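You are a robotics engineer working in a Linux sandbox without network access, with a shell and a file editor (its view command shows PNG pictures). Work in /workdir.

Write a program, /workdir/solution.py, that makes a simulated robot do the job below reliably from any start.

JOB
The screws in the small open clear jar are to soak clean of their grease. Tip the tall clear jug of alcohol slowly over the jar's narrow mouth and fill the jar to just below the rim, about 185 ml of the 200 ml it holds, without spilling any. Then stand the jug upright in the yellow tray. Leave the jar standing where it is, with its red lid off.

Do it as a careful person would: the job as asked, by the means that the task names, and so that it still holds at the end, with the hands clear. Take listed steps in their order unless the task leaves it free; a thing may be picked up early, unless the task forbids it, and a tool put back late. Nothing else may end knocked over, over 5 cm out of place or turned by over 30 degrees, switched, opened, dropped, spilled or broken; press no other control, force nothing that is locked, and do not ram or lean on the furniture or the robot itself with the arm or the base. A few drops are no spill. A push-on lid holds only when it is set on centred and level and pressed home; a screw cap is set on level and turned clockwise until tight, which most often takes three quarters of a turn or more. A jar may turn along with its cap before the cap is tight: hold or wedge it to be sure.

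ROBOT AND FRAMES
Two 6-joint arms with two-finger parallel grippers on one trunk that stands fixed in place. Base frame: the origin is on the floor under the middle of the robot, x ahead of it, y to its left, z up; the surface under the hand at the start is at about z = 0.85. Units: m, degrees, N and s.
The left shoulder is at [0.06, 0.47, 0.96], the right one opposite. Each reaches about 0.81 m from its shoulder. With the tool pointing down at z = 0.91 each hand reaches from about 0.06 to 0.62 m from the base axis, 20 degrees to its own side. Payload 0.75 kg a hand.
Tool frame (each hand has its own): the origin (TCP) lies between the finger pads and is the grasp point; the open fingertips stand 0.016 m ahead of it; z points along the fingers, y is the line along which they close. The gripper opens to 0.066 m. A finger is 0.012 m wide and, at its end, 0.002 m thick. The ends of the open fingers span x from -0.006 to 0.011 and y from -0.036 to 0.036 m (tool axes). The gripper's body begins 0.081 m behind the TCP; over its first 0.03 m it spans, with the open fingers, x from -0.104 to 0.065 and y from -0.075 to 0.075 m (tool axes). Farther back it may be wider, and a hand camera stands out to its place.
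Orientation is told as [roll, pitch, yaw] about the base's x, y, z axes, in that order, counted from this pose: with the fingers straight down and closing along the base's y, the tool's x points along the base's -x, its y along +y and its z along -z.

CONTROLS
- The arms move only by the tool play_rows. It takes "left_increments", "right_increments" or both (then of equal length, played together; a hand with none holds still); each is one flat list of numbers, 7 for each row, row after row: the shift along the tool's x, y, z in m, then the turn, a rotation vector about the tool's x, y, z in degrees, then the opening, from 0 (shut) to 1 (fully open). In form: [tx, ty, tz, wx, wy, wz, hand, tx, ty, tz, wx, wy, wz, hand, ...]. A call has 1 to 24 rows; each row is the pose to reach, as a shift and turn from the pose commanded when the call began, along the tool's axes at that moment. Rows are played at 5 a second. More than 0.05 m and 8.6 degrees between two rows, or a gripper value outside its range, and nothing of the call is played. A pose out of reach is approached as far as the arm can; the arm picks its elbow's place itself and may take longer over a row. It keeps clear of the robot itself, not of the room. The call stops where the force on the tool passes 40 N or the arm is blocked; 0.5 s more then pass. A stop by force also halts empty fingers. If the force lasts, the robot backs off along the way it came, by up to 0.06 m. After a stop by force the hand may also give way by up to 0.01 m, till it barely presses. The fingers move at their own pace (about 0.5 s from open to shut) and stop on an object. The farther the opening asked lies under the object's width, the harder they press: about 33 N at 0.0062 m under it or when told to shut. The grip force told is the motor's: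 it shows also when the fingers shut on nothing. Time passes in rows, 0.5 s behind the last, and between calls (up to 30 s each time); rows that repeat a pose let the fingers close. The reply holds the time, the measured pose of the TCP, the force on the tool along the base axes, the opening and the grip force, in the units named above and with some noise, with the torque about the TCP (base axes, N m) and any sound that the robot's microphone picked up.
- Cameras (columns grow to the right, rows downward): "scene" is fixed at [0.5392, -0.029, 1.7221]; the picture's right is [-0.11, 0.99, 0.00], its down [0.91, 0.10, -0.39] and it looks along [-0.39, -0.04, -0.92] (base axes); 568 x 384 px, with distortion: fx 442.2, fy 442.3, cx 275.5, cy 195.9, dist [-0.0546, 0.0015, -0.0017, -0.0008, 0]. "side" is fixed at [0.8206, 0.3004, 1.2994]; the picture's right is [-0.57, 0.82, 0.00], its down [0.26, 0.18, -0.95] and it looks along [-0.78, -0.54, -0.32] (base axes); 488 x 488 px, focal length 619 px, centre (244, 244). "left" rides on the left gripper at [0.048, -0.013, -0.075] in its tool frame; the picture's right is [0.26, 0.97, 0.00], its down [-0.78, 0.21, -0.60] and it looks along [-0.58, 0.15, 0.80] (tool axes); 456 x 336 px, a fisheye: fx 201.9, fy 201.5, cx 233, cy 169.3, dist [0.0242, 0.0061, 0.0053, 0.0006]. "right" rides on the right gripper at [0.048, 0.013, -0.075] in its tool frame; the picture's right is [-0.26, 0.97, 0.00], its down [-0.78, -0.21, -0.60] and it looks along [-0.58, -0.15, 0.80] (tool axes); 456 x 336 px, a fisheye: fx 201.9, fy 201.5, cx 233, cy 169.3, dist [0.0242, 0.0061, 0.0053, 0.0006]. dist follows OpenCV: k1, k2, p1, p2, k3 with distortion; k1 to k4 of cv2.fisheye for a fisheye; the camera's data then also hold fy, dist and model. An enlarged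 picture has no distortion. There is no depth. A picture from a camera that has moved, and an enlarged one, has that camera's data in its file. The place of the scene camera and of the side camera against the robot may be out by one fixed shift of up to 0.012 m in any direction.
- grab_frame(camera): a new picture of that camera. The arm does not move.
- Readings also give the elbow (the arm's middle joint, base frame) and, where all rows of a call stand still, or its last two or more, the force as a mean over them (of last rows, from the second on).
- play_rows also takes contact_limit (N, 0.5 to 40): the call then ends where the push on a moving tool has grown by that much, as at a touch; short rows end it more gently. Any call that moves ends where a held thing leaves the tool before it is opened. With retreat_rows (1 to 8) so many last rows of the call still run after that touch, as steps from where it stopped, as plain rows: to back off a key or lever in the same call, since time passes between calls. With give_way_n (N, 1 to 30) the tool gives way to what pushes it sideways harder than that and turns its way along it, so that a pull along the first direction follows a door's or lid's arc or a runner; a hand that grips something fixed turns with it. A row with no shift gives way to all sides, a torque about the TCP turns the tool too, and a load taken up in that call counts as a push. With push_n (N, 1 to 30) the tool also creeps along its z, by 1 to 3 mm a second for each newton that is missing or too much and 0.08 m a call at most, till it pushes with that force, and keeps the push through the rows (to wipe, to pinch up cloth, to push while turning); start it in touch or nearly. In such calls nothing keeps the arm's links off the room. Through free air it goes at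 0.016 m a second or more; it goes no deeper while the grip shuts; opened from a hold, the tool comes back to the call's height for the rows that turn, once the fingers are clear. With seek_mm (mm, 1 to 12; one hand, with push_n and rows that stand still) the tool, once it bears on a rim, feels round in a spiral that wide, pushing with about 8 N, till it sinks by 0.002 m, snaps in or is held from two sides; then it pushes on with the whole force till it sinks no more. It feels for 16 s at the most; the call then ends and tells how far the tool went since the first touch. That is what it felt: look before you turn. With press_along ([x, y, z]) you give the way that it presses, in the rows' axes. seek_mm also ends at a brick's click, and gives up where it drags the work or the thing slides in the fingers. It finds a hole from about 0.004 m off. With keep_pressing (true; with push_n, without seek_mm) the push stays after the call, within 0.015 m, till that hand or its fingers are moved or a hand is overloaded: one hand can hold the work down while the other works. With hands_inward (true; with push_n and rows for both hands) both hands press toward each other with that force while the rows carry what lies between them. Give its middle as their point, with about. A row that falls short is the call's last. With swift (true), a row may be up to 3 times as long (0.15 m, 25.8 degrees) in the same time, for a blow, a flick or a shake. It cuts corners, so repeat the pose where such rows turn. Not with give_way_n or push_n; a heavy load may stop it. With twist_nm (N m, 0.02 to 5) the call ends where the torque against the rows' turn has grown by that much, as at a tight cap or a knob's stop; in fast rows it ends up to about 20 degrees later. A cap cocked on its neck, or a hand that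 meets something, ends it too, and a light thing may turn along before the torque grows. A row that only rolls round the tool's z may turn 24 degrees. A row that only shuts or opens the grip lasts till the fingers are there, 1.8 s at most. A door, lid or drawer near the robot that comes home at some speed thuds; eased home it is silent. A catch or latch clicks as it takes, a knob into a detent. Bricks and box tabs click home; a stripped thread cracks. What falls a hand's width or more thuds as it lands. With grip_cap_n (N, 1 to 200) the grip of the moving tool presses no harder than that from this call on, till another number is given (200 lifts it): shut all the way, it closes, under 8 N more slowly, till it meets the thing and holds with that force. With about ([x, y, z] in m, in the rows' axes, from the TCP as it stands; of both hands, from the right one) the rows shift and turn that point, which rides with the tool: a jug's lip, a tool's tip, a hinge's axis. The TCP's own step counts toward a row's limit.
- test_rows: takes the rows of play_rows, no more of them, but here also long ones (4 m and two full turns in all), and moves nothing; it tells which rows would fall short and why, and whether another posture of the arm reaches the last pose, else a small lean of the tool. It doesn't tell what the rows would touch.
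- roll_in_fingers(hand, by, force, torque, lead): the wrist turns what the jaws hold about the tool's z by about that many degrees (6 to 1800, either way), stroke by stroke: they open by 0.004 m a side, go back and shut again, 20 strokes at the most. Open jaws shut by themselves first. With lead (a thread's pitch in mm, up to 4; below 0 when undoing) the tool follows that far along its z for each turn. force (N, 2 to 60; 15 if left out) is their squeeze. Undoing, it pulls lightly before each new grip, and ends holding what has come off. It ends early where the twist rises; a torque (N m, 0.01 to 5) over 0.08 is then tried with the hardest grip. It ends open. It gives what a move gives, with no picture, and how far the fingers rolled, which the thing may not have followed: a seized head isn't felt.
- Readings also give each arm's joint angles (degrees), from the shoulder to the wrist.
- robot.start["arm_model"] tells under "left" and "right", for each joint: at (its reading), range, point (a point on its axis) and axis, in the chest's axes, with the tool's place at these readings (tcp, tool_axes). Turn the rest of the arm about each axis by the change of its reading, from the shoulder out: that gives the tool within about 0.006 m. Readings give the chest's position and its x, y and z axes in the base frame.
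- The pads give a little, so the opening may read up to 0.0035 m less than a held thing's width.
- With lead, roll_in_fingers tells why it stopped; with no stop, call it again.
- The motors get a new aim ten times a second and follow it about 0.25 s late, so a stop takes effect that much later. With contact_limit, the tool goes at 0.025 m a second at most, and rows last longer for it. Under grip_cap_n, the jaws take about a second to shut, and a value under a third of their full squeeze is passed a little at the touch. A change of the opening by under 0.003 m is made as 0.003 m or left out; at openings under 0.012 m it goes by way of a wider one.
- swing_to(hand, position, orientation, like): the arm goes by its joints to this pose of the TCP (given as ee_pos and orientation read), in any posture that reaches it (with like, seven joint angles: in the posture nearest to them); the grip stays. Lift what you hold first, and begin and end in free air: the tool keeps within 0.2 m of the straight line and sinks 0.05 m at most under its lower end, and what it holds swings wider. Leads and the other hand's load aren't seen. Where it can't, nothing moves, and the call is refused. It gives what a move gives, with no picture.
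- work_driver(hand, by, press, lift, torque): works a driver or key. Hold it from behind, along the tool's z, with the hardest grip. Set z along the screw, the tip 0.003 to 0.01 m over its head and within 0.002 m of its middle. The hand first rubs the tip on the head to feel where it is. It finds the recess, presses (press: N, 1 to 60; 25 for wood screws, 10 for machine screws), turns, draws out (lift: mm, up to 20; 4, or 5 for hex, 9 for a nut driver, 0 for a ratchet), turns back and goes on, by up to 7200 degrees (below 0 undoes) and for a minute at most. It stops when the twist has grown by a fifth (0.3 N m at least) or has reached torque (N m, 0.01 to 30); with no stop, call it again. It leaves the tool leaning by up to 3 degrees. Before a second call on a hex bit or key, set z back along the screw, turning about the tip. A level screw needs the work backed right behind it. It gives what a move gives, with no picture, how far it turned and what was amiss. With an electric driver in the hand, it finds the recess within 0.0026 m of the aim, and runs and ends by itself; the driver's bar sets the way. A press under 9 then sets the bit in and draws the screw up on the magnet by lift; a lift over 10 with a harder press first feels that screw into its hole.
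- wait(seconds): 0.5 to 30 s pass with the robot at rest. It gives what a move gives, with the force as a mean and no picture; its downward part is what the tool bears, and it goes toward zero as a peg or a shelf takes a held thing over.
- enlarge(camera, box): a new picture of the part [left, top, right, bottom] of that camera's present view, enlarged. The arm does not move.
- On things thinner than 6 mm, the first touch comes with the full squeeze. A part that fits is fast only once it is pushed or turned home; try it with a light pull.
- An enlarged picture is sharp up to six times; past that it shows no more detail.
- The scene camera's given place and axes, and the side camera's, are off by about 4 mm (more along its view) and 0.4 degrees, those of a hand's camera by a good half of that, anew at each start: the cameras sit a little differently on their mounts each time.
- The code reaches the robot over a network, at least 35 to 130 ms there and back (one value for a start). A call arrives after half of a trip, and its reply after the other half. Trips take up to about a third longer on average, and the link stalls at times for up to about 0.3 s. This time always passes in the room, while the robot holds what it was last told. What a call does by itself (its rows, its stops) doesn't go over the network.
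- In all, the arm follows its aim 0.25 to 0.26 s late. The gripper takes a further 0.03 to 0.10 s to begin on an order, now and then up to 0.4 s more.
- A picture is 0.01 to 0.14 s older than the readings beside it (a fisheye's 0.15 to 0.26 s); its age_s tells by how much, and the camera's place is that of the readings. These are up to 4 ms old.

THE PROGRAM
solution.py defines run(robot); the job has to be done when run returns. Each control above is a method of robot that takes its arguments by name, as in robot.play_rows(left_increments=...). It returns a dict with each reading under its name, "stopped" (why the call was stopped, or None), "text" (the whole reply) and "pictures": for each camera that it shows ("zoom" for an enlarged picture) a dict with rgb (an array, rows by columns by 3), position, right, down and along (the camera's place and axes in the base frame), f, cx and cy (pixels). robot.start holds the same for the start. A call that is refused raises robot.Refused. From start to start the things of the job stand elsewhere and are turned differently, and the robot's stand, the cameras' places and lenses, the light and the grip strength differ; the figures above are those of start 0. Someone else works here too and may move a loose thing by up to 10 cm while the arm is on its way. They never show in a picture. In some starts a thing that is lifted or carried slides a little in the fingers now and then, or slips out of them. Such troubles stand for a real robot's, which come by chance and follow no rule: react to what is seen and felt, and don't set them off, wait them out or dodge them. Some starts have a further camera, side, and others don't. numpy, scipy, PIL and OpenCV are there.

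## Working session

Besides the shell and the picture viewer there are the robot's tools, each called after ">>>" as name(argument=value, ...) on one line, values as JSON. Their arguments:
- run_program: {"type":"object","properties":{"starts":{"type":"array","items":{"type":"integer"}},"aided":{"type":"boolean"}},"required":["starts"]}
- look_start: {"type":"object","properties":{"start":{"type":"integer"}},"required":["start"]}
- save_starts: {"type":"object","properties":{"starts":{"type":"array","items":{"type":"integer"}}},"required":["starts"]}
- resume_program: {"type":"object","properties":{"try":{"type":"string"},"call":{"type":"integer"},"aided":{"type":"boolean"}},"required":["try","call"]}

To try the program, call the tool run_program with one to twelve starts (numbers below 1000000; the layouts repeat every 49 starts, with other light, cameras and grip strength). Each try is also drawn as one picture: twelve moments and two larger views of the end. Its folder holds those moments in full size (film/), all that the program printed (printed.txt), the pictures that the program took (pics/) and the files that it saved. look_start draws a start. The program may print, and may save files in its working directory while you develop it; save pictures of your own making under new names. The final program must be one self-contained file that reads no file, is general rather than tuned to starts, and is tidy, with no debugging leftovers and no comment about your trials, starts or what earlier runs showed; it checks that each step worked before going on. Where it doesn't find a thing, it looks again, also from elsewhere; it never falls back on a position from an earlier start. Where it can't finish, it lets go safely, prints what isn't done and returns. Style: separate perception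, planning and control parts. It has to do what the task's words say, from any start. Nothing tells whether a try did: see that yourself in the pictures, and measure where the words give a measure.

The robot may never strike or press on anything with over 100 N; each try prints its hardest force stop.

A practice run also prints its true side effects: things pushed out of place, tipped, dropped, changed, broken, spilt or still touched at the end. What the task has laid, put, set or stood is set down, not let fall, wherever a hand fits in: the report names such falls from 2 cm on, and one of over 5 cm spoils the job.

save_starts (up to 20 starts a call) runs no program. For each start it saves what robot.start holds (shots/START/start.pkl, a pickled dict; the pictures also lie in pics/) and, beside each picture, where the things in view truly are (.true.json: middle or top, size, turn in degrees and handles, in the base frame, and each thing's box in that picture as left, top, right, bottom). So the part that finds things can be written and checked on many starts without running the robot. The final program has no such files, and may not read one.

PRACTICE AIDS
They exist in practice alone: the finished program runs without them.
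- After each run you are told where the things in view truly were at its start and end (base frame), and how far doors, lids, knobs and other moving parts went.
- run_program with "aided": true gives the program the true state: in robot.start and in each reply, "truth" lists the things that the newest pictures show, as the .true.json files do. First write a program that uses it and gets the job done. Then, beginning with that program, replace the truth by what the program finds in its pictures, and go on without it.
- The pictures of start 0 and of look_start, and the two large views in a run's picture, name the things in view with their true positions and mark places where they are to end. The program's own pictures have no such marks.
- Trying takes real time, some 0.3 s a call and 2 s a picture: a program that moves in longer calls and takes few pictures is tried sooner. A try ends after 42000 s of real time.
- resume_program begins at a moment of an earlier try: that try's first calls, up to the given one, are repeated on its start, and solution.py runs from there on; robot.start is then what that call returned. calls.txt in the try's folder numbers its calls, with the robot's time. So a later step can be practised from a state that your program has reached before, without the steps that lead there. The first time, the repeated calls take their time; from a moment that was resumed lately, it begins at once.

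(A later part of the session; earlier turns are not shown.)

View /workdir/my/a.png

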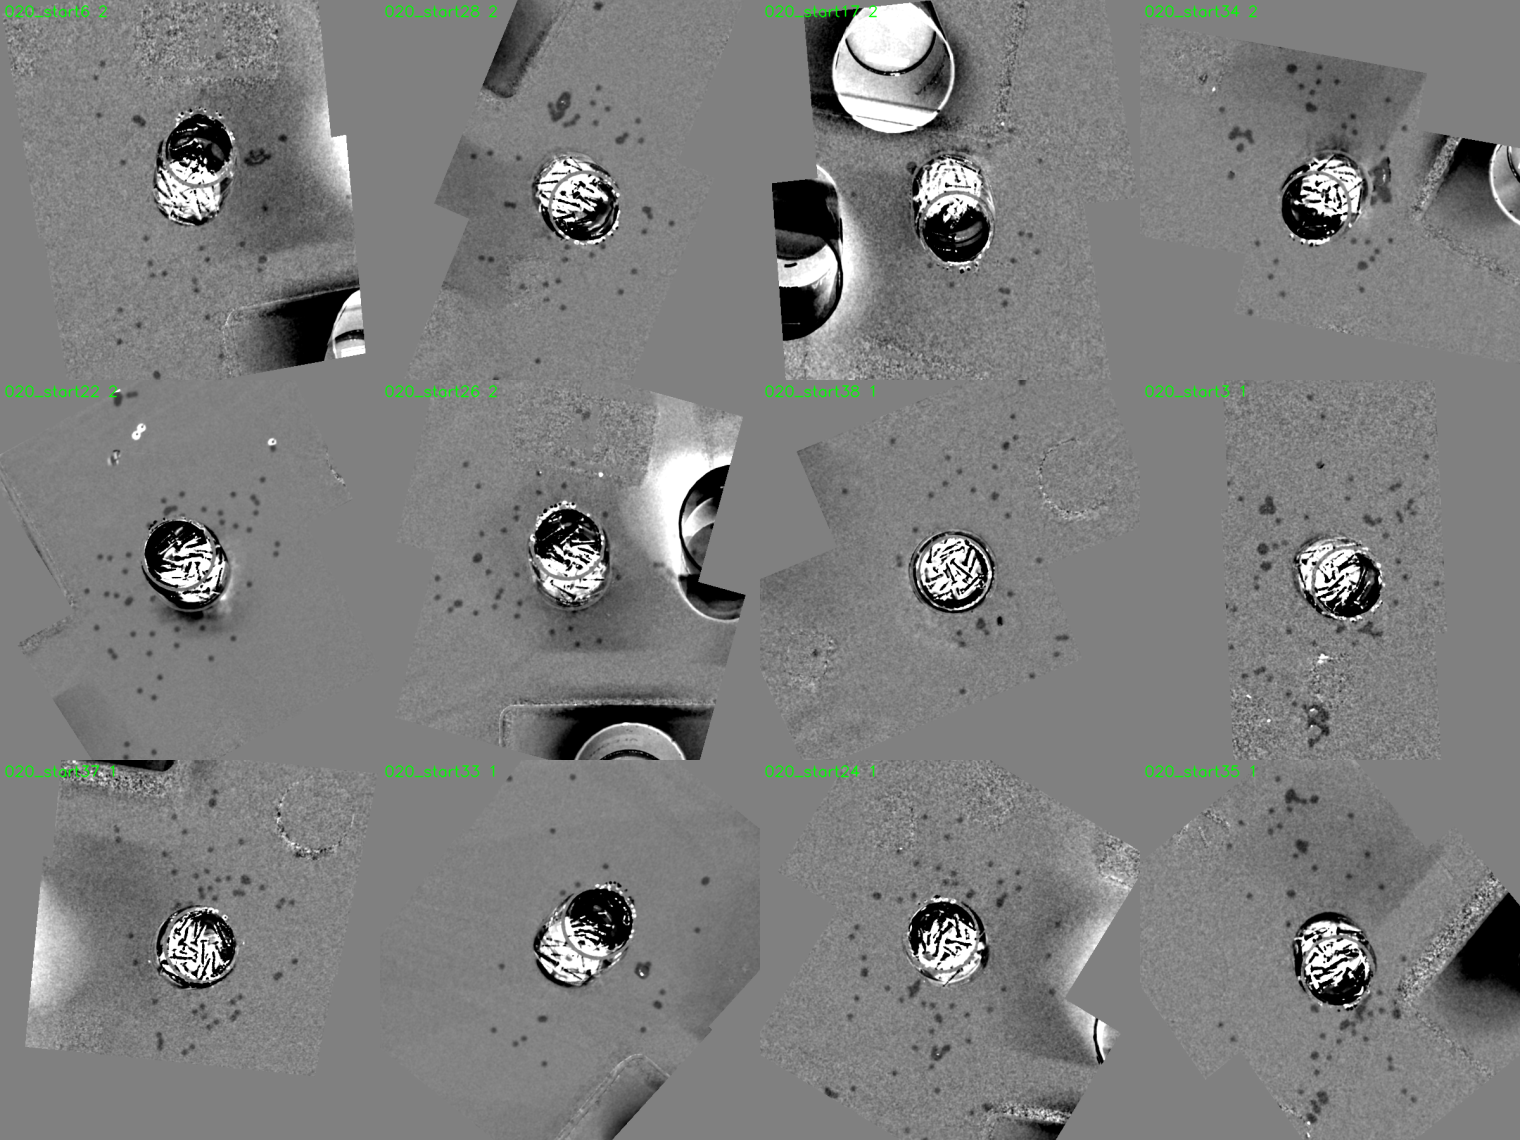

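```bash
cd /workdir; awk '$2=="#41",$2=="#51"' runs/020_start22/log.txt | cut -c1-180; echo; grep -E "survey|set_down" runs/020_start38/log.txt runs/020_start22/log.txt runs/020_start35/log.txt| cut -c1-180
```

```text
 51.0 #41 survey jug [350.1  29.  970. ] jar [477.4  93.9 917. ] tray [416.3 -95.7 874.2] (1.13s)
 51.0 #41 plan_leg left lean 0 pours True tray False cost 2.7 (0.82s)
 56.7 #42 follow left n 13 err [ 1.  -0.5 -0.9] 0.8 ease 14 z 1.1421 F 20 (0.01s)
 59.9 #43 follow left n 13 err [ 0.6  0.4 -1.5] 0.7 ease 11 z 1.0582 F 3 (0.01s)
 59.9 #44 search_jug [-17.1  13.   -2. ] lean 5.6 q 0.78 (0.21s)
 59.9 #44 jug_surface 36.5 V 359 score 0.55 (0.01s)
 59.9 #44 reach_for SETBACK the jug is not where it stood
 63.5 #45 follow left n 13 err [-3.  -0.9  1.9] 0.5 ease 11 z 1.1441 F 19 (0.01s)
 66.7 #46 follow left n 13 err [-0.2 -1.6  1.2] 0.9 ease 14 z 1.1515 F 14 (0.01s)
 66.7 #49 find_tray [416.3 -95.7 873.9] share 0.97  (0.31s)
 66.7 #51 survey jug [350.1  29.  970. ] jar [477.4  93.9 917. ] tray [416.3 -95.7 873.9] (1.07s)

runs/020_start38/log.txt:  8.9 #7 survey jug [ 426.5 -169.7  970. ] jar [496.8 192.8 917. ] tray [318.    6.7 882.3] (1.17s)
runs/020_start38/log.txt: 50.6 #40 set_down at [458.2 -31.5 971.1] vs plan [ 3.2 -1.5  1.1] (0.09s)
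runs/020_start38/log.txt: 55.9 #46 survey jug [462.9 -34.5 970. ] jar [496.8 192.8 917. ] tray [317.8   6.6 881.7] (1.16s)
runs/020_start38/log.txt: 94.8 #76 set_down at [456.  -28.3 969.7] vs plan [ 1.   1.7 -0.3] (0.08s)
runs/020_start38/log.txt:100.3 #82 survey jug [456.5 -28.9 970. ] jar [496.8 192.8 917. ] tray [317.8   6.6 881.9] (1.06s)
runs/020_start38/log.txt:145.3 #114 set_down at [351.2 358.3 967.4] vs plan [ 1.2 -1.7 -2.6] (0.08s)
runs/020_start38/log.txt:148.2 #120 survey jug [351.7 358.2 970. ] jar [496.8 192.8 917. ] tray [318.2   6.8 882.5] (1.11s)
runs/020_start38/log.txt:245.1 #196 set_down at [315.5   2.9 974.7] vs plan [-2.9 -3.8 -0.8] (0.23s)
runs/020_start38/log.txt:253.1 #203 survey jug [315.1  -1.2 970. ] jar [496.3 193.7 917. ] tray [317.    6.5 879.7] (0.95s)
runs/020_start22/log.txt:  6.0 #7 survey jug [ 481.4 -263.4  970. ] jar [477.4  93.9 917. ] tray [416.3 -95.7 873.8] (1.13s)
runs/020_start22/log.txt: 44.5 #34 set_down at [351.3  28.9 968.5] vs plan [ 1.3 -1.1 -1.5] (0.08s)
runs/020_start22/log.txt: 51.0 #41 survey jug [350.1  29.  970. ] jar [477.4  93.9 917. ] tray [416.3 -95.7 874.2] (1.13s)
runs/020_start22/log.txt: 66.7 #51 survey jug [350.1  29.  970. ] jar [477.4  93.9 917. ] tray [416.3 -95.7 873.9] (1.07s)
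runs/020_start22/log.txt:149.9 #120 set_down at [348.5  28.6 971.8] vs plan [-1.5 -1.4  1.8] (0.11s)
runs/020_start22/log.txt:155.2 #126 survey jug [348.9  24.4 970. ] jar [477.1  93.9 917. ] tray [416.2 -95.7 874.3] (1.15s)
runs/020_start22/log.txt:197.9 #157 set_down at [415.3 -96.3 974.1] vs plan [ 0.1 -0.3  6.8] (0.08s)
runs/020_start22/log.txt:202.6 #163 survey jug [414.3 -99.8 970. ] jar [477.1  93.9 917. ] tray [416.3 -95.5 873.1] (1.04s)
runs/020_start35/log.txt:  8.9 #7 survey jug [ 438.3 -106.6  970. ] jar [407.9 110.4 917. ] tray [267.3   6.9 879.1] (1.12s)
runs/020_start35/log.txt: 48.6 #37 set_down at [425.3 -43.7 970.7] vs plan [0.3 1.3 0.7] (0.07s)
runs/020_start35/log.txt: 54.9 #44 survey jug [426.6 -43.9 970. ] jar [407.9 110.4 917. ] tray [267.2   6.9 879. ] (1.09s)
runs/020_start35/log.txt:101.7 #78 set_down at [322.9 354.5 968.7] vs plan [ 2.9 -5.5 -1.3] (0.57s)
runs/020_start35/log.txt:104.2 #84 survey jug [326.8 352.8 970. ] jar [407.9 110.4 917. ] tray [267.3   6.9 879.2] (1.07s)
runs/020_start35/log.txt:198.9 #159 set_down at [266.2   4.9 973.6] vs plan [-1.4 -2.4  1.4] (0.30s)
runs/020_start35/log.txt:205.3 #166 survey jug [259.5   0.5 970. ] jar [408.  110.1 917. ] tray [266.8   7.2 877.8] (0.99s)
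```

```bash
cd /workdir && ls && ls src && cat tools/build.sh && wc -l src/* && cp -r src old/src_020
```

```text
exp
my
old
pics
runs
shots
solution.py
src
start0
tools
a_geometry.py
b_fit.py
c_bench.py
d_liquid.py
e_kinematics.py
f_plan.py
g_arm.py
h_survey.py
i_carry.py
j_pour.py
k_job.py
#!/bin/bash
# usage: build.sh [extra files]
cd /workdir; python - "$@" <<'P'
import sys,glob
parts=[open(f).read().strip('\n') for f in sorted(glob.glob('src/*.py'))+sys.argv[1:]]
open('solution.py','w').write('\n\n\n'.join(parts)+'\n')
compile(open('solution.py').read(),'solution.py','exec')
P
  172 src/a_geometry.py
  330 src/b_fit.py
  122 src/c_bench.py
   91 src/d_liquid.py
  119 src/e_kinematics.py
  378 src/f_plan.py
  161 src/g_arm.py
   65 src/h_survey.py
  198 src/i_carry.py
  225 src/j_pour.py
   98 src/k_job.py
 1959 total
```

```bash
cd /workdir && cat src/a_geometry.py src/b_fit.py
```

```text
"""Fill the screw jar with alcohol from the jug, then stand the jug in the yellow tray.

The jug is too wide for the gripper, so one hand pinches its wall at the rim and pours over the opposite side,
while the other hand's camera watches the lip and the level in the jar. Lengths are in metres, angles in degrees
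unless noted, and poses are 4 x 4 matrices in the base frame.
"""
import time
from collections import Counter

import cv2
import numpy as np
from scipy.optimize import least_squares
from scipy.spatial.transform import Rotation

# ================================================================ the things

TABLE_Z = 0.85
JUG_HEIGHT, JUG_RIM_R, JUG_FOOT_R, JUG_WALL = 0.120, 0.042, 0.037, 0.002
JUG_TAPER = (JUG_RIM_R - JUG_FOOT_R) / JUG_HEIGHT
JAR_HEIGHT, JAR_BODY_R, JAR_NECK_R = 0.0825, 0.033, 0.025
RING_HEIGHT, RING_R = 0.067, 0.0265
RING_TO_MOUTH = JAR_HEIGHT - RING_HEIGHT
TRAY_HALF, TRAY_HEIGHT, TRAY_FLOOR = np.array([0.10, 0.07]), 0.030, 0.003

# ================================================================ geometry

UP = np.array([0.0, 0.0, 1.0])


def norm(v):
    return np.linalg.norm(v, axis=-1)


def dot(a, b):
    return (a * b).sum(-1)


def unit(v):
    v = np.asarray(v, float)
    return v / (norm(v)[..., None] + 1e-12)


def heading(degrees):
    a = np.radians(degrees)
    return np.stack([np.cos(a), np.sin(a), np.zeros_like(a)], -1)


def azimuth(v):
    return np.degrees(np.arctan2(v[..., 1], v[..., 0]))


def wrapped(degrees):
    return (degrees + 180) % 360 - 180


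def angle_between(a, b):
    return np.degrees(np.arccos(np.clip(dot(unit(a), unit(b)), -1, 1)))


def turn(axis, degrees):
    vectors = unit(axis) * np.radians(degrees)[..., None]
    return Rotation.from_rotvec(vectors.reshape(-1, 3)).as_matrix().reshape(vectors.shape + (3,))


def turn_onto(a, b):
    """The least rotation that takes direction a to direction b."""
    return turn(np.cross(a, b), angle_between(a, b))


def pose(R, p):
    p = np.asarray(p, float)
    T = np.zeros(np.broadcast_shapes(R.shape[:-2], p.shape[:-1]) + (4, 4))
    T[..., :3, :3], T[..., :3, 3], T[..., 3, 3] = R, p, 1
    return T


def standing(centre, axis=UP):
    return pose(turn_onto(UP, axis), centre)


def origin(T):
    return T[..., :3, 3]


def axis_of(T):
    return T[..., :3, 2]


def shifted(T, d):
    return pose(T[..., :3, :3], origin(T) + d)


def inverse(T):
    return np.linalg.inv(T)


def apply(T, points):
    """One point or a list of points, carried by one pose or by many."""
    points = np.asarray(points, float)
    moved = np.atleast_2d(points) @ np.swapaxes(T[..., :3, :3], -1, -2) + origin(T)[..., None, :]
    return moved[..., 0, :] if points.ndim == 1 else moved


def blend(A, B, s):
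    """Poses at the fractions s of the straight way from A to B."""
    s = np.asarray(s)[:, None]
    w = Rotation.from_matrix(A[:3, :3].T @ B[:3, :3]).as_rotvec()
    return pose(A[:3, :3] @ Rotation.from_rotvec(w * s).as_matrix(), (1 - s) * origin(A) + s * origin(B))


def eased(count):
    """Fractions of a way that starts and ends gently, one a step."""
    return 0.5 - 0.5 * np.cos(np.pi * np.arange(1, count + 1) / count)


def separation(A, B):
    """Distance and angle between poses."""
    cosine = ((A[..., :3, :3] * B[..., :3, :3]).sum((-1, -2)) - 1) / 2
    return norm(origin(A) - origin(B)), np.degrees(np.arccos(np.clip(cosine, -1, 1)))


def spokes(axis, count, first=(1.0, 0.1, 0.0)):
    """Unit vectors evenly spaced round an axis."""
    a = unit(first - dot(first, axis) * axis)
    t = np.linspace(0, 2 * np.pi, count, endpoint=False)[:, None]
    return np.cos(t) * a + np.sin(t) * np.cross(axis, a)


def mesh(*ranges):
    """All combinations of values from several ranges, one a row."""
    return np.stack(np.meshgrid(*ranges, indexing="ij"), -1).reshape(-1, len(ranges))


def cylinder_points(levels, count=12):
    """Points on circles round the z axis, given as (height, radius)."""
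    return np.concatenate([z * UP + r * spokes(UP, count) for z, r in levels])


JUG_POINTS = cylinder_points([(0, JUG_RIM_R), (-JUG_HEIGHT, JUG_FOOT_R)], 16)
JAR_POINTS = cylinder_points([(RING_TO_MOUTH, JAR_NECK_R), (0, 0.028), (-0.017, JAR_BODY_R), (-0.04, JAR_BODY_R),
                              (-RING_HEIGHT, JAR_BODY_R)])


def jug_pose(lip, yaw, tilt, up=UP):
    """The jug with its lip at a point, tipped by tilt towards the direction yaw. Its x axis points at the lip."""
    R = turn_onto(UP, up) @ turn(UP, yaw) @ turn([0, 1, 0], tilt)
    return pose(R, lip - JUG_RIM_R * R[..., :, 0])


def lip_of(jug, up):
    """The lowest point of the tipped jug's rim."""
    return origin(jug) + JUG_RIM_R * unit(dot(axis_of(jug), up) * axis_of(jug) - up)


def facing(ring, jug):
    """The ring's pose, turned about its axis till x points the way the jug is tipped."""
    up = axis_of(ring)
    aside = unit(np.cross(up, axis_of(jug)))
    return pose(np.column_stack([np.cross(aside, up), aside, up]), origin(ring))


def lip_state(ring, jug):
    """How far the lip lies ahead of, beside and above the ring's centre, and the jug's tilt."""
    up = axis_of(ring)
    return np.append(apply(inverse(facing(ring, jug)), lip_of(jug, up)), angle_between(up, axis_of(jug)))


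def ring_for(state, jug, up):
    """The ring's pose that puts the jug into a lip state, with its axis as near to up as that allows."""
    up = turn(np.cross(axis_of(jug), up), state[3]) @ axis_of(jug)
    ring = facing(standing(np.zeros(3), up), jug)
    return shifted(ring, lip_of(jug, up) - apply(ring, state[:3]))

# ================================================================ perception: pictures and outline fits

class View:
    """One picture with its camera model."""

    def __init__(self, picture):
        self.rgb = np.asarray(picture["rgb"], np.float32)
        self.height, self.width = self.rgb.shape[:2]
        self.position = np.asarray(picture["position"], float)
        self.axes = unit(np.array([picture["right"], picture["down"], picture["along"]], float))
        self.f = np.array([picture["f"], picture.get("fy") or picture["f"]], float)
        self.centre = np.array([picture["cx"], picture["cy"]], float)
        self.dist = picture.get("dist")
        self.fisheye = picture.get("model") == "fisheye"

    def project(self, points):
        c = (np.asarray(points, float) - self.position) @ self.axes.T
        xy, z = c[..., :2], c[..., 2:]
        if self.fisheye:
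            r = norm(xy)[..., None] + 1e-12
            a = np.arctan2(r, z)
            k, a2 = self.dist, a * a
            xy = xy / r * a * (1 + a2 * (k[0] + a2 * (k[1] + a2 * (k[2] + a2 * k[3]))))
        else:
            xy = xy / np.maximum(z, 1e-4)
            if self.dist is not None:
                k1, k2, p1, p2, k3 = self.dist
                x, y = np.moveaxis(np.clip(xy, -1.5, 1.5), -1, 0)
                r2 = x * x + y * y
                g = 1 + r2 * (k1 + r2 * (k2 + r2 * k3))
                xy = np.stack([x * g + 2 * p1 * x * y + p2 * (r2 + 2 * x * x),
                               y * g + p1 * (r2 + 2 * y * y) + 2 * p2 * x * y], -1)
        return xy * self.f + self.centre

    def pose(self):
        return pose(Rotation.from_matrix(self.axes.T).as_matrix(), self.position)

    def move(self, change):
        self.position, self.axes = apply(change, self.position), self.axes @ change[:3, :3].T

    def doubt(self):
        """How far off a thing's distance and lean (radians) may seem: more so from a hand than from a fixed place."""
        return (0.02, 0.08) if self.fisheye else (0.0, 0.005)

    def at_height(self, point, z):
        """Where the line of sight through a point meets a height."""
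        return self.position + (point - self.position) * (z - self.position[2]) / (point[2] - self.position[2])

    def pixels_per_metre(self, point):
        return float(self.f[0] / norm(point - self.position))

    def inside(self, uv, margin=1.0):
        return ((uv > margin) & (uv < np.array([self.width, self.height]) - margin)).all(-1)

    def box_around(self, point, reach):
        """The square of pixels that covers this much to each side of a point, kept inside the picture."""
        half = int(np.clip(reach * self.pixels_per_metre(point), 16, self.height // 2 - 1))
        u, v = np.clip(self.project(point), half, np.array([self.width, self.height]) - half).astype(int)
        return [int(u - half), int(v - half), int(u + half), int(v + half)]

    def channels(self, blur):
        return np.moveaxis(cv2.GaussianBlur(self.rgb, (0, 0), blur), -1, 0)

    def redness(self):
        r, g, b = self.channels(0.6)
        return np.clip((r - g - np.maximum(g - b, 0)) / (r + g + b + 30), 0, 1)

    def tints(self):
        """How yellow and how blue each pixel is, whatever its brightness."""
        r, g, b = self.channels(0.8) + 8
        return np.dstack([(2 * g - r - b) / (r + g + b), np.log(b / r)])

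    def lit(self):
        """1 where the picture shows something other than the black robot or the lens's dark border."""
        brightest = cv2.GaussianBlur(self.rgb.max(-1), (0, 0), 1.0)
        return (brightest > 0.3 * np.percentile(brightest[::4, ::4], 85)).astype(np.float32)


def sample(image, uv):
    """Image values at continuous pixel positions of any shape; zero outside."""
    flat = np.clip(uv.reshape(-1, 2) - 0.5, -9, 9999).astype(np.float32)
    count, width = len(flat), 1024
    flat = np.concatenate([flat, np.zeros((-count % width, 2), np.float32)]).reshape(-1, width, 2)
    values = cv2.remap(image, flat, None, cv2.INTER_LINEAR)
    return values.reshape((-1,) + image.shape[2:])[:count].reshape(uv.shape[:-1] + image.shape[2:])


def trace(view, points, tangents):
    """Pixel positions and unit normals of a space curve."""
    uv = view.project(points)
    t = unit(view.project(points + 1e-4 * tangents) - uv)
    return uv, np.stack([t[..., 1], -t[..., 0]], -1)


def fit_outline(view, guess, curves, evidence, widths, doubt):
    """Pulls a thing's outline onto the picture; returns its pose and the evidence at each point of the outline.

    curves(pose) gives points and tangents, evidence(uv, normals) a number from 0 to 1 for each place. widths are
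    the capture ranges in pixels, coarse to fine; doubt is that about the guess's place, lean and spin (radians).
    """
    def beside(uv, normals, offsets):
        return evidence(uv[:, None] + normals[:, None] * offsets[:, None], normals[:, None])

    x, T = np.zeros(6), guess
    prior = 1 / np.repeat(doubt, [3, 2, 1]) ** 2
    for width in np.repeat(widths, 4):
        points, tangents = curves(T)
        uv, normals = trace(view, points, tangents)
        offsets = np.linspace(-2.5, 2.5, 21) * width
        pull = beside(uv, normals, offsets) ** 2 * np.exp(-0.5 * (offsets / width) ** 2)
        miss = (pull * offsets).sum(1) / (pull.sum(1) + 1e-9)
        weight = pull.max(1) / (0.5 * width + 0.5) ** 2
        slope = dot(view.project(points[:, None] + 1e-4 * np.eye(3)) - uv[:, None], normals[:, None]) / 1e-4
        J = np.hstack([slope, np.cross(points - origin(T), slope)])
        x += np.linalg.solve(J.T * weight @ J + np.diag(prior), 1.3 * J.T @ (weight * miss) - prior * x)
        T = pose(cv2.Rodrigues(x[3:])[0] @ guess[:3, :3], origin(guess) + x[:3])
    return T, beside(*trace(view, *curves(T)), np.array([-0.7, 0, 0.7]) * widths[-1]).max(1)


def placed_scores(view, placed, tangents, evidence):
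    """The mean evidence for each of many placings of one curve."""
    return np.concatenate([evidence(*trace(view, part, tangents)).mean(1)
                           for part in np.array_split(placed, 1 + len(placed) // 2000)])


def distinct_best(scores, places, count, apart):
    """Indices of the highest scores whose places lie apart."""
    scores, found = scores.ravel().copy(), []
    for _ in range(count):
        found.append(int(scores.argmax()))
        scores[norm(places - places[found[-1]]) <= apart] = -np.inf
    return found


def sight_grid(view, point, across, along, step):
    """Shifts of a point, finely spaced across the line of sight and coarsely along it."""
    sight = unit(point - view.position)
    s = np.arange(-int(across / step), int(across / step) + 1) * step
    grid = mesh(s, s, np.arange(-int(along / step / 4), int(along / step / 4) + 1) * step * 4)
    return grid[norm(grid[:, :2]) <= across] @ np.array([*spokes(sight, 4, view.axes[0])[:2], sight])


# ================================================================ perception: the jar, by the red ring on its neck

def ring_curve(ring):
    s = spokes(axis_of(ring), 72)
    return origin(ring) + RING_R * s, np.cross(axis_of(ring), s)


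def ring_evidence(view, scale, blur=0.0):
    """By how much a thin line is redder than both its sides."""
    red = cv2.GaussianBlur(view.redness(), (0, 0), max(blur, 0.1))
    half = max(0.0035 * scale, 2.0) + blur

    def evidence(uv, normals):
        sides = np.maximum(sample(red, uv + half * normals), sample(red, uv - half * normals))
        return np.tanh(np.maximum(sample(red, uv) - sides, 0) / 0.08)
    return evidence


def fit_ring(view, guess, across=0.0, along=0.0, lean=0.003):
    """The ring's pose near a guess, and the share of the ring that is seen."""
    if across:
        step = max(0.002, across / 22)
        scale = view.pixels_per_metre(origin(guess))
        points, tangents = ring_curve(guess)
        shifts = sight_grid(view, origin(guess), across, along, step)
        scores = placed_scores(view, points[::2] + shifts[:, None], tangents[::2],
                               ring_evidence(view, scale, 0.4 * step * scale))
        guess = shifted(guess, shifts[scores.argmax()])
    scale = view.pixels_per_metre(origin(guess))
    widths = np.maximum(np.array([0.003, 0.002, 0.0015]) * scale, 1.0)
    ring, seen = fit_outline(view, guess, ring_curve, ring_evidence(view, scale), widths,
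                             (max(along, 0.01), lean, lean))
    return ring, float((seen > 0.4).mean())


# ================================================================ perception: the jug, by its outline

def jug_curves(view, jug):
    """The jug's rim (both its edges where they show), its two sides and the outer edge of its foot.

    Each curve runs so that its normal in the picture points away from the jug's wall.
    """
    eye, centre, axis = view.position, origin(jug), axis_of(jug)
    above = (eye - centre) @ axis
    out = unit(eye - centre - above * axis)
    side = np.cross(axis, out)
    graze = np.arccos(np.clip((JUG_RIM_R + above * JUG_TAPER) / ((eye - centre) @ out + 1e-9), -1, 0.98))
    s = spokes(axis, 48, out)
    points, tangents = [centre + JUG_RIM_R * s], [np.cross(s, axis) * np.copysign(1, above)]
    if view.fisheye or (axis[2] > 0.97 and above > 0.45 * norm(eye - centre)):
        points.append(centre + (JUG_RIM_R - JUG_WALL) * s)
        tangents.append(-tangents[0])
    depth = np.linspace(0.04, 0.96, 18)[:, None] * JUG_HEIGHT
    for sign in (1, -1):
        n = np.cos(graze) * out + sign * np.sin(graze) * side
        points.append(centre - depth * axis + (JUG_RIM_R - depth * JUG_TAPER) * n)
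        tangents.append(np.tile(-sign * (axis + JUG_TAPER * n), (len(depth), 1)))
    a, sign = np.linspace(-0.85, 0.85, 16)[:, None] * graze, np.copysign(1, above + JUG_HEIGHT)
    n = sign * np.cos(a) * out + np.sin(a) * side
    points.append(centre - (JUG_HEIGHT - 0.001) * axis + JUG_FOOT_R * n)
    tangents.append(sign * np.cross(n, axis))
    return np.concatenate(points), np.concatenate(tangents)


def jug_evidence(view, blur=0.7):
    """Colour steps across a curve, where the side towards the jug's wall is not the black robot."""
    image = np.log(cv2.GaussianBlur(view.rgb, (0, 0), blur) + 20)
    tint = image - 0.6 * image.mean(-1, keepdims=True)
    lit = view.lit()

    def step(uv, way):
        return norm(sample(tint, uv + blur * way) - sample(tint, uv - blur * way))

    def evidence(uv, normals):
        edge = np.maximum(step(uv, normals) - step(uv, normals[..., ::-1] * [1, -1]), 0)
        return edge / (edge + 0.04) * sample(lit, uv - 1.5 * normals) * view.inside(uv, 2)
    return evidence


def refine_jug(view, guesses, doubt=(0.006, 0.08, 0.08)):
    """The best of the fits from several guesses, and the share of the outline that it finds."""
    evidence = jug_evidence(view)
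    widths = np.maximum(np.array([0.002, 0.001, 0.0005]) * view.pixels_per_metre(origin(guesses[0])), 0.8)
    fits = [fit_outline(view, guess, lambda T: jug_curves(view, T), evidence, widths, doubt)
            for guess in guesses]
    jug, seen = max(fits, key=lambda fit: fit[1].mean())
    return jug, float(seen.mean())


def search_jug(view, guesses, shifts, step, doubt):
    """The best fit near any of some poses, each tried at shifts that lie a step apart; and the fit's quality."""
    coarse = jug_evidence(view, max(0.7, 0.5 * step * view.pixels_per_metre(origin(guesses[0]))))
    found = []
    for guess in guesses:
        points, tangents = jug_curves(view, guess)
        scores = placed_scores(view, points[::2] + shifts[:, None], tangents[::2], coarse)
        found += [(scores[i], shifted(guess, shifts[i])) for i in distinct_best(scores, shifts, 4, 0.005)]
    return refine_jug(view, [jug for _, jug in sorted(found, key=lambda item: -item[0])[:16]], doubt)


def fit_jug(view, guess, across, along, lean):
    """The jug's pose (origin in the middle of its rim) within some distance of a guess, and the fit's quality."""
    step = max(0.0015, across / 16)
    return search_jug(view, [guess], sight_grid(view, origin(guess), across, along, step), step,
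                      (max(along, 0.01), lean, lean))


def can_be_held(jug, tool):
    """Whether the jug's wall passes between the finger pads."""
    pinch = apply(inverse(jug), origin(tool))
    return -0.014 < -pinch[2] < 0.045 and abs(norm(pinch[:2]) - JUG_RIM_R - JUG_TAPER * pinch[2] + 0.002) < 0.008


def search_held_jug(view, jug, tool):
    """The held jug after it may have turned about the pinch, settled between the pads or slid along its own axis."""
    moves = mesh(np.linspace(-6, 6, 5), np.linspace(-16, 16, 9), np.linspace(-18, 18, 7), [-3.5, 0, 3.5],
                 np.arange(-4, 37, 4.0))
    across, pinch = tool[:3, 1], origin(tool)
    axes = np.array([unit(np.cross(across, axis_of(jug))), across, axis_of(jug)])
    turns = Rotation.from_rotvec(moves[:, :3] @ axes, degrees=True).as_matrix()
    changes = pose(turns, pinch - turns @ pinch + (moves[:, 3:4] * across - moves[:, 4:] * (turns @ axes[2])) / 1000)
    points, tangents = jug_curves(view, jug)
    scores = placed_scores(view, apply(changes, points[::2]), tangents[::2], jug_evidence(view, 2.0))
    fits = [refine_jug(view, [guess]) for guess in (jug, *(changes[distinct_best(scores, moves, 14, 8.1)] @ jug))]
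    return max([fit for fit in fits if can_be_held(fit[0], tool)] or [(jug, 0.0)], key=lambda fit: fit[1])


# ================================================================ perception: the lip over the jar

LIP_STEP = 0.002


def consensus(values, doubts):
    """The weighted mean of the measurements that agree best, and which of them those are."""
    values, doubts = np.array(values), np.array(doubts)
    trials = np.linspace(values.min(), values.max(), 60)[:, None]
    likeliest = trials[(np.exp(-0.5 * ((trials - values) / doubts) ** 2) / doubts).sum(1).argmax()]
    agree = np.abs(values - likeliest) < 2.5 * doubts
    return float(np.average(values, weights=agree / doubts ** 2)), agree


def swivelled(jug, up, yaws, tilts):
    """The tipped jug, turned about its lip by each of some yaws and tilts."""
    yaw, tilt = mesh(yaws, tilts).T
    lip, turns = lip_of(jug, up), turn(up, yaw) @ turn(np.cross(up, axis_of(jug)), tilt)
    return pose(turns, lip - turns @ lip) @ jug


class Sighting:
    """The lip's state in a picture from the side, which shows all of it well but the sideways offset.

    That offset lies along the camera's line of sight, and other cameras are asked for it.
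    """

    def __init__(self, view, ring, guess, reach):
        guesses = swivelled(guess, axis_of(ring), np.linspace(-10, 10, 5), [-2.0, 2.0])
        jug, self.quality = search_jug(view, guesses, sight_grid(view, origin(guess), reach, 0.012, LIP_STEP),
                                       LIP_STEP, (0.01, 0.05, 0.05))
        self.state = lip_state(ring, jug)
        eye = np.append(apply(inverse(facing(ring, jug)), view.position), 0)
        self.way = eye / eye[1]

    def at(self, beside):
        """The state on the line of sight that has this sideways offset."""
        return self.state + (beside - self.state[1]) * self.way

    def from_hand(self, view, jug, up):
        """The offset at which the pouring hand's camera shows the far part of the ring, or None."""
        offsets = np.arange(-0.03, 0.03, 0.0005)
        ring = ring_for(self.at(0.0), jug, up)
        points, tangents = ring_curve(ring)
        scale = view.pixels_per_metre(origin(ring))
        scores = placed_scores(view, points - offsets[:, None, None] * (ring[:3, :3] @ self.way[:3]), tangents,
                               ring_evidence(view, scale, 0.001 * scale))
        best = offsets[scores.argmax()]
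        return best if scores.max() > 0.14 and abs(best) < 0.028 else None

    def from_above(self, view, jar, yaw, beside, reach):
        """The offset and tilt in the scene camera, against where that last saw the jar, with the fit's quality."""
        ring, state = pose(turn(UP, yaw), jar), self.at(beside)
        guesses = swivelled(jug_pose(apply(ring, state[:3]), yaw, state[3]), UP, [-5.0, 0.0, 5.0], [0.0])
        shifts = mesh(np.arange(-reach, reach, LIP_STEP), np.arange(-2, 3) * LIP_STEP) @ [self.way[:3], [1, 0, 0]]
        jug, quality = search_jug(view, guesses, shifts @ ring[:3, :3].T, LIP_STEP, (0.01, 0.03, 0.03))
        for _ in range(2):
            lip = apply(inverse(facing(ring, jug)), view.at_height(lip_of(jug, UP), jar[2] + state[2]))
            state = self.at(lip[1])
        return lip[1], angle_between(UP, axis_of(jug)), quality * (abs(lip[0] - state[0]) < 0.007)
```

```bash
cd /workdir && cat src/c_bench.py src/d_liquid.py src/e_kinematics.py
```

```text
# ================================================================ perception: the bench as a whole

CELL = 0.0025
BENCH_X, BENCH_Y = np.arange(0.12, 0.72, CELL), np.arange(-0.62, 0.62, CELL)
BENCH_SHAPE = (len(BENCH_X), len(BENCH_Y))
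BENCH_CELLS = mesh(BENCH_X, BENCH_Y, [0.0])


def from_above(view, image, z):
    """An image laid out on the level plane at height z over the bench."""
    return sample(image, view.project(BENCH_CELLS + z * UP).reshape(BENCH_SHAPE + (2,)))


def disc(radius, hole=-1.0):
    s = np.arange(-round(radius / CELL), round(radius / CELL) + 1) * CELL
    r = np.hypot(*np.meshgrid(s, s))
    return ((r <= radius) & (r >= hole)).astype(np.float32)


def mean_under(image, kernel):
    return cv2.filter2D(image, -1, kernel / np.abs(kernel).sum(), borderType=cv2.BORDER_CONSTANT)


def best_cells(scores, z, count):
    return BENCH_CELLS[distinct_best(scores, BENCH_CELLS, count, 0.05)] + z * UP


def tints_against_wood(view):
    """The picture's tints, less those of the bench top, which is what most of the bench shows."""
    tints = view.tints()
    top = (from_above(view, view.lit(), TABLE_Z) > 0.99) & (BENCH_X[:, None] > 0.27)
    return tints - np.median(from_above(view, tints, TABLE_Z)[top], 0) if top.any() else tints


def jar_candidates(view):
    """Places where the picture shows something like a thin red ring at the jar's height."""
    z = TABLE_Z + RING_HEIGHT
    thin = cv2.morphologyEx(from_above(view, view.redness(), z), cv2.MORPH_TOPHAT, np.uint8(disc(0.006)))
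    return best_cells(mean_under(np.tanh(thin / 0.06), disc(RING_R + 0.002, RING_R - 0.002)), z, 3)


def jug_candidates(view):
    """Places of the jug's rim where the picture shows a light grey patch as wide as its liquid."""
    yellow, blue = np.moveaxis(tints_against_wood(view), -1, 0)
    brightness = view.rgb.mean(-1)
    light = np.clip(4 * brightness / np.percentile(brightness, 75) - 1.8, 0, 1)
    grey = np.exp(-((blue - 0.8) / 0.45) ** 2 - (yellow / 0.12) ** 2) * light
    return best_cells(mean_under(from_above(view, np.float32(grey), TABLE_Z + 0.045), disc(0.034)),
                      TABLE_Z + JUG_HEIGHT, 5)


def tray_curves(eye, tray):
    """The tray's four sides: at the rim, or at the foot where a side faces the eye. Normals point outwards."""
    points, tangents = [], []
    for out in heading(np.arange(0.0, 360, 90)):
        along = np.cross(out, UP)
        reach, length = np.abs(out[:2]) @ TRAY_HALF, np.abs(along[:2]) @ TRAY_HALF - 0.015
        facing = apply(inverse(tray), eye) @ out > reach + 0.02
        middle = (reach - 0.003) * out - TRAY_HEIGHT * UP if facing else reach * out
        points.append(middle + np.linspace(-length, length, 20)[:, None] * along)
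        tangents.append(np.tile(along, (20, 1)))
    return apply(tray, np.concatenate(points)), np.concatenate(tangents) @ tray[:3, :3].T


def yellowness(view):
    """1 where the picture is as yellow as the tray, -1 where it is not, 0 where the robot is in the way."""
    yellow, blue = np.moveaxis(tints_against_wood(view), -1, 0)
    return np.float32(np.tanh(np.minimum((yellow - 0.07) / 0.04, (0.6 - blue) / 0.2))) * view.lit()


def find_tray(view):
    """The tray's pose (origin in the middle of its rim), and the share of its outline that is seen."""
    yellow, z = yellowness(view), TABLE_Z + TRAY_HEIGHT
    layout = np.ascontiguousarray(from_above(view, yellow, z - 0.005)[::2, ::2])
    cells = BENCH_CELLS.reshape(BENCH_SHAPE + (3,))[::2, ::2] + z * UP
    s = np.arange(-28, 29) * 2 * CELL
    lit, fits = view.lit(), []

    def evidence(uv, normals):
        inner, outer = uv - 1.5 * normals, uv + 1.5 * normals
        step = np.maximum(sample(yellow, inner), 0) - np.maximum(sample(yellow, outer), 0)
        return np.clip(step, 0, 1) * (0.3 + 0.7 * sample(lit, outer)) * view.inside(uv, 3)

    for yaw in np.arange(0.0, 180, 6):
        beyond = (np.abs(mesh(s, s, [0.0]) @ turn(UP, yaw))[:, :2] - TRAY_HALF).max(1).reshape(len(s), len(s))
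        scores = mean_under(layout, np.float32(2.0 * (beyond < 0) - 1.0 * (beyond < 0.015)))
        centre = cells.reshape(-1, 3)[scores.argmax()]
        widths = np.maximum(np.array([0.006, 0.003, 0.002]) * view.pixels_per_metre(centre), 1.0)
        fits.append(fit_outline(view, pose(turn(UP, yaw), centre), lambda T: tray_curves(view.position, T), evidence,
                                widths, (0.004, 0.01, 0.05)))
    tray, seen = max(fits, key=lambda fit: fit[1].mean())
    return tray, float((seen > 0.25).mean())


def silhouette(view, place, points):
    """1 where the picture shows a standing thing that is given by points round it."""
    mask = np.zeros((view.height, view.width), np.float32)
    return cv2.fillConvexPoly(mask, cv2.convexHull(np.int32(view.project(place + 1.1 * points))), 1.0)


def newly_yellow(before, now, jug):
    """The area of the bench that has turned yellow between two pictures of a fixed camera, and was in view before."""
    old, new = (np.uint8(from_above(before, np.float32(image), TABLE_Z + 0.02) > 0.5) for image in
                (silhouette(before, jug, JUG_POINTS) + (yellowness(before) > -0.5), yellowness(now)))
    return float((new > cv2.dilate(old, np.uint8(disc(0.008)))).sum() * CELL ** 2)


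class Clutter:
    """How far each place on the bench lies from anything but bare bench top, the jug and the jar aside."""

    def __init__(self, view, jug, jar):
        yellow, blue = np.moveaxis(tints_against_wood(view), -1, 0)
        wood = np.float32((np.abs(yellow) < 0.075) & (np.abs(blue) < 0.5)) * view.lit()
        bare = np.max([wood, silhouette(view, jug, JUG_POINTS), silhouette(view, jar, JAR_POINTS)], 0)
        bare = cv2.medianBlur(np.uint8(from_above(view, bare, TABLE_Z + 0.01) > 0.5), 7)
        self.distance = cv2.distanceTransform(np.pad(bare, 1), cv2.DIST_L2, 5)[1:-1, 1:-1] * CELL

    def room(self, points):
        cells = (points[..., :2] - [BENCH_X[0], BENCH_Y[0]]) / CELL + 0.5
        return sample(self.distance, cells[..., ::-1])


# ================================================================ perception: the liquid

JUG_DEPTH = 0.116
JUG_ML_PER_M3 = 1.06e6


def jug_bore(depth):
    """The jug's inner radius at a depth below its rim."""
    return JUG_RIM_R - JUG_WALL - JUG_TAPER * depth


def jug_volume(depth):
    """Millilitres in the upright jug when the surface lies at this depth below the rim."""
    a, b = jug_bore(depth), jug_bore(JUG_DEPTH)
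    return JUG_ML_PER_M3 * np.pi * (JUG_DEPTH - depth) * (a * a + a * b + b * b) / 3


def jug_holds(tilt):
    """Millilitres that the jug holds below its lip at a tilt."""
    depth = (np.arange(100) + 0.5) / 100 * JUG_DEPTH
    r = jug_bore(depth)
    a = np.clip((jug_bore(0) - depth / np.tan(np.radians(np.asarray(tilt))[..., None])) / r, -1, 1)
    return JUG_ML_PER_M3 * JUG_DEPTH * (r * r * (np.arccos(a) - a * np.sqrt(1 - a * a))).mean(-1)


TILTS = np.arange(87.0, 20.0, -1.0)
HELD_AT_TILTS = jug_holds(TILTS)


def tilt_holding(volume):
    """The tilt at which this much liquid just reaches the lip."""
    return float(np.interp(volume, HELD_AT_TILTS, TILTS))


def jug_surface(view, jug):
    """The depth of the liquid's surface below the standing jug's rim, and how clearly its edge shows."""
    depths = np.arange(0.025, 0.108, 0.0005)
    image = np.log(view.channels(0.8)[0] + 20)
    s = spokes(axis_of(jug), 90)
    points = origin(jug) - depths[:, None, None] * axis_of(jug) + jug_bore(depths)[:, None, None] * s
    uv, normals = trace(view, points, np.cross(s, axis_of(jug)))
    darker_inside = sample(image, uv + 1.2 * normals) - sample(image, uv - 1.2 * normals)
    scores = (np.tanh(darker_inside / 0.06) * sample(view.lit(), uv)).mean(1)
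    return float(depths[scores.argmax()]), float(scores.max())


JAR_ML = 200.0
LEVEL_STEP = 0.0005
LEVELS = np.arange(0.004 - RING_HEIGHT, RING_TO_MOUTH + 1e-6, LEVEL_STEP)


def jar_bore(level):
    """The jar's inner radius at a height above its ring."""
    return np.interp(level, [-0.018, -0.002], [JAR_BODY_R - 0.002, JAR_NECK_R - 0.002])


JAR_VOLUMES = JAR_ML * np.cumsum(jar_bore(LEVELS) ** 2) / np.sum(jar_bore(LEVELS) ** 2)


def unrest(views):
    """From 0 to 1, how much each pixel changes over pictures taken one after another from the same place."""
    frames = np.array([np.log(cv2.GaussianBlur(view.rgb, (0, 0), 1.2) + 20) for view in views])
    frames -= np.median(frames - frames[0], axis=(1, 2), keepdims=True)
    spread = norm(frames.std(0))
    slope = norm(norm(np.stack(np.gradient(frames.mean(0), axis=(0, 1)), -1)))
    change = (spread / (3 * np.median(spread) + 0.3 * slope)) ** 2
    return np.float32(change / (1 + change))


def jar_content(views, ring, expected, doubt):
    """Millilitres in the jar, and how clearly that shows, from quick pictures taken just after pouring.

    The liquid is as clear as the jar, but its surface still ripples while all else stands still.
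    """
    view, up = views[0], axis_of(ring)
    moving, clear = unrest(views), np.float32(view.redness() < 0.25)
    away = unit(np.cross(up, np.cross(origin(ring) - view.position, up)))
    heights = LEVELS[0] + np.arange(-16, len(LEVELS) + 16) * LEVEL_STEP
    window, scores = np.linspace(1, 0.2, 16), 0
    for side in (1, -1):
        wall = side * jar_bore(heights)[:, None, None] * (turn(up, np.linspace(-70, 70, 57)) @ away)
        uv = view.project(origin(ring) + heights[:, None, None] * up + wall)
        weights = sample(clear, uv)
        sums = [(sample(moving, uv) * weights).mean(1), weights.mean(1) + 1e-3]
        below, above = (np.divide(*(np.convolve(s, kernel, "valid") for s in sums))
                        for kernel in (np.append(np.zeros(17), window), np.append(window[::-1], np.zeros(17))))
        scores = scores + side * (below - above) / 2
    scores = cv2.GaussianBlur(scores, (0, 0), 2.5).ravel()
    best = (scores - 0.01 * ((JAR_VOLUMES - expected) / doubt) ** 2).argmax()
    return float(JAR_VOLUMES[best]), float(scores[best])

# ================================================================ planning: the arms

ROWS_PER_SECOND, ROWS_PER_CALL = 5, 24
PARK_JOINTS = np.radians([0, -20, 90, 0, 110, 0])
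PLAN_EASE, LEAST_EASE = 10.0, 3.0
MACHINES_X = 0.71
JOINT_DOUBTS, PLACE_DOUBT = np.radians([1.0, 0.3, 0.4, 3.2, 2.0, 2.2]), 0.008

# Balls (x, y, z, radius) in the tool frame that together enclose a hand, and the radius of a forearm.
HAND_BALLS = np.array([[0, 0.025, -0.005, 0.022], [0, -0.025, -0.005, 0.022], [0, 0.04, -0.05, 0.035],
                       [0, -0.04, -0.05, 0.035], [0, 0.045, -0.105, 0.04], [0, -0.045, -0.105, 0.04],
                       [0.055, 0, -0.085, 0.025], [-0.06, 0, -0.11, 0.035], [-0.11, 0, -0.125, 0.05],
                       [0, 0, -0.16, 0.05]])
FOREARM_R = 0.05
ARM_RADII = np.append(HAND_BALLS[:, 3], [FOREARM_R] * 4)


class Linkage:
    """Closed-form kinematics of one arm, for one pose or many.

    The joints, in radians and as their motors read them, are waist, shoulder, elbow, forearm roll, wrist bend and
    wrist twist. errors tells how much farther each of them truly stands.
    """

    def __init__(self, start, name):
        model = start["arm_model"][name]
        points = np.array(model["point"])
        self.name, self.side = name, 1 if name == "left" else -1
        self.shoulder = np.array(start["chest position"]) + points[1]
        self.upper, self.fore = norm(points[3] - points[1]), norm(points[5] - points[3])
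        self.hand = norm(np.array(model["tcp"]) - points[5])
        self.camera = np.array([0.048, -0.013 * self.side, -0.075])
        self.errors = np.zeros(6)

    def wrist(self, T):
        return origin(T) - self.hand * axis_of(T)

    def waist(self, T):
        return azimuth(self.wrist(T) - self.shoulder)

    @staticmethod
    def limbs(waist, shoulder, elbow):
        """The directions of the upper arm, the forearm and the elbow's axis."""
        out = heading(np.degrees(waist))
        upper, fore = (np.sin(a)[..., None] * out + np.cos(a)[..., None] * UP for a in (shoulder, shoulder + elbow))
        return upper, fore, np.cross(UP, out)

    def joints(self, T):
        d = self.wrist(T) - self.shoulder
        waist = np.arctan2(d[..., 1], d[..., 0])
        elbow = np.arccos(np.clip((dot(d, d) - self.upper ** 2 - self.fore ** 2) / (2 * self.upper * self.fore), -1, 1))
        shoulder = np.arccos(unit(d)[..., 2]) - np.arctan2(self.fore * np.sin(elbow),
                                                           self.upper + self.fore * np.cos(elbow))
        _, fore, across = self.limbs(waist, shoulder, elbow)
        y, z = T[..., :3, 1], axis_of(T)
        hinge = unit(np.cross(fore, z))
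        return np.stack([waist, shoulder, elbow, np.arctan2(dot(np.cross(across, hinge), fore), dot(across, hinge)),
                         np.arccos(np.clip(dot(fore, z), -1, 1)),
                         np.arctan2(dot(np.cross(hinge, y), z), dot(hinge, y))], -1) - self.errors

    def tool(self, q):
        q = q + self.errors
        upper, fore, across = self.limbs(q[..., 0], q[..., 1], q[..., 2])
        roll, bend, twist = q[..., 3:4], q[..., 4:5], q[..., 5:6]
        hinge = np.cos(roll) * across + np.sin(roll) * np.cross(fore, across)
        z = np.cos(bend) * fore + np.sin(bend) * np.cross(hinge, fore)
        y = np.cos(twist) * hinge + np.sin(twist) * np.cross(z, hinge)
        return pose(np.stack([np.cross(y, z), y, z], -1),
                    self.shoulder + self.upper * upper + self.fore * fore + self.hand * z)

    def balls(self, T):
        """The centres of the balls that enclose hand and forearm; their radii are ARM_RADII."""
        q = self.joints(T)
        fore = self.limbs(q[..., 0], q[..., 1], q[..., 2])[1]
        back = np.linspace(0, 0.8, 4)[:, None] * self.fore
        return np.concatenate([apply(T, HAND_BALLS[:, :3]), self.wrist(T)[..., None, :] - back * fore[..., None, :]], -2)

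    def ease(self, T):
        """How far a pose stays inside the arm's reach and short of the machines, in degrees or units of 2 mm.

        An arm that is almost straight counts as out of reach: there its own friction reads as a large force.
        """
        waist, shoulder, elbow, roll, bend, twist = np.moveaxis(np.degrees(self.joints(T)), -1, 0)
        front = (apply(T, HAND_BALLS[:, :3])[..., 0] + HAND_BALLS[:, 3]).max(-1)
        return np.min([1.5 * (elbow - 32), 150 - elbow, 2 * (69 - shoulder), shoulder + 50, 124 - bend, bend - 8,
                       160 - abs(roll), 165 - abs(twist), 130 - abs(waist), 500 * (MACHINES_X + 0.02 - front)], 0)

    def by_joints(self, A, B, count=40):
        """The way from one pose to another with all joints moving evenly."""
        return self.tool(np.linspace(self.joints(A), self.joints(B), count))

    def drawn_back(self, T, degrees):
        """A pose raised by swinging the wrist up about the shoulder, which needs no more reach."""
        d = self.wrist(T) - self.shoulder
        return shifted(T, turn(np.cross(d, UP), degrees) @ d - d)


def joint_errors(nominal, sightings):
    """The likeliest errors of an arm's joints, from how far the standing jug seems to lean and to be out of place.

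    Each sighting holds the joints' readings, the jug's pose in the tool frame and its place in the scene camera.
    Those places share an error, which is fitted along.
    """
    joints, jugs, places = map(np.array, zip(*sightings))
    doubts = np.append(JOINT_DOUBTS, [PLACE_DOUBT] * 2)

    def misfits(x):
        errors, shift = np.split(x * doubts, [6])
        seen = nominal.tool(joints + errors) @ jugs
        return np.concatenate([x, (origin(seen) - places - np.append(shift, 0)).ravel() / 0.0018,
                               axis_of(seen)[:, :2].ravel() / np.radians(0.9)])
    return least_squares(misfits, np.zeros(8), loss="soft_l1", f_scale=1.5).x[:6] * JOINT_DOUBTS


def ball_gap(a, radii_a, b, radii_b):
    """The least gap between two sets of balls."""
    return (norm(a[..., :, None, :] - b[..., None, :, :]) - radii_a[:, None] - radii_b).min((-1, -2))
```

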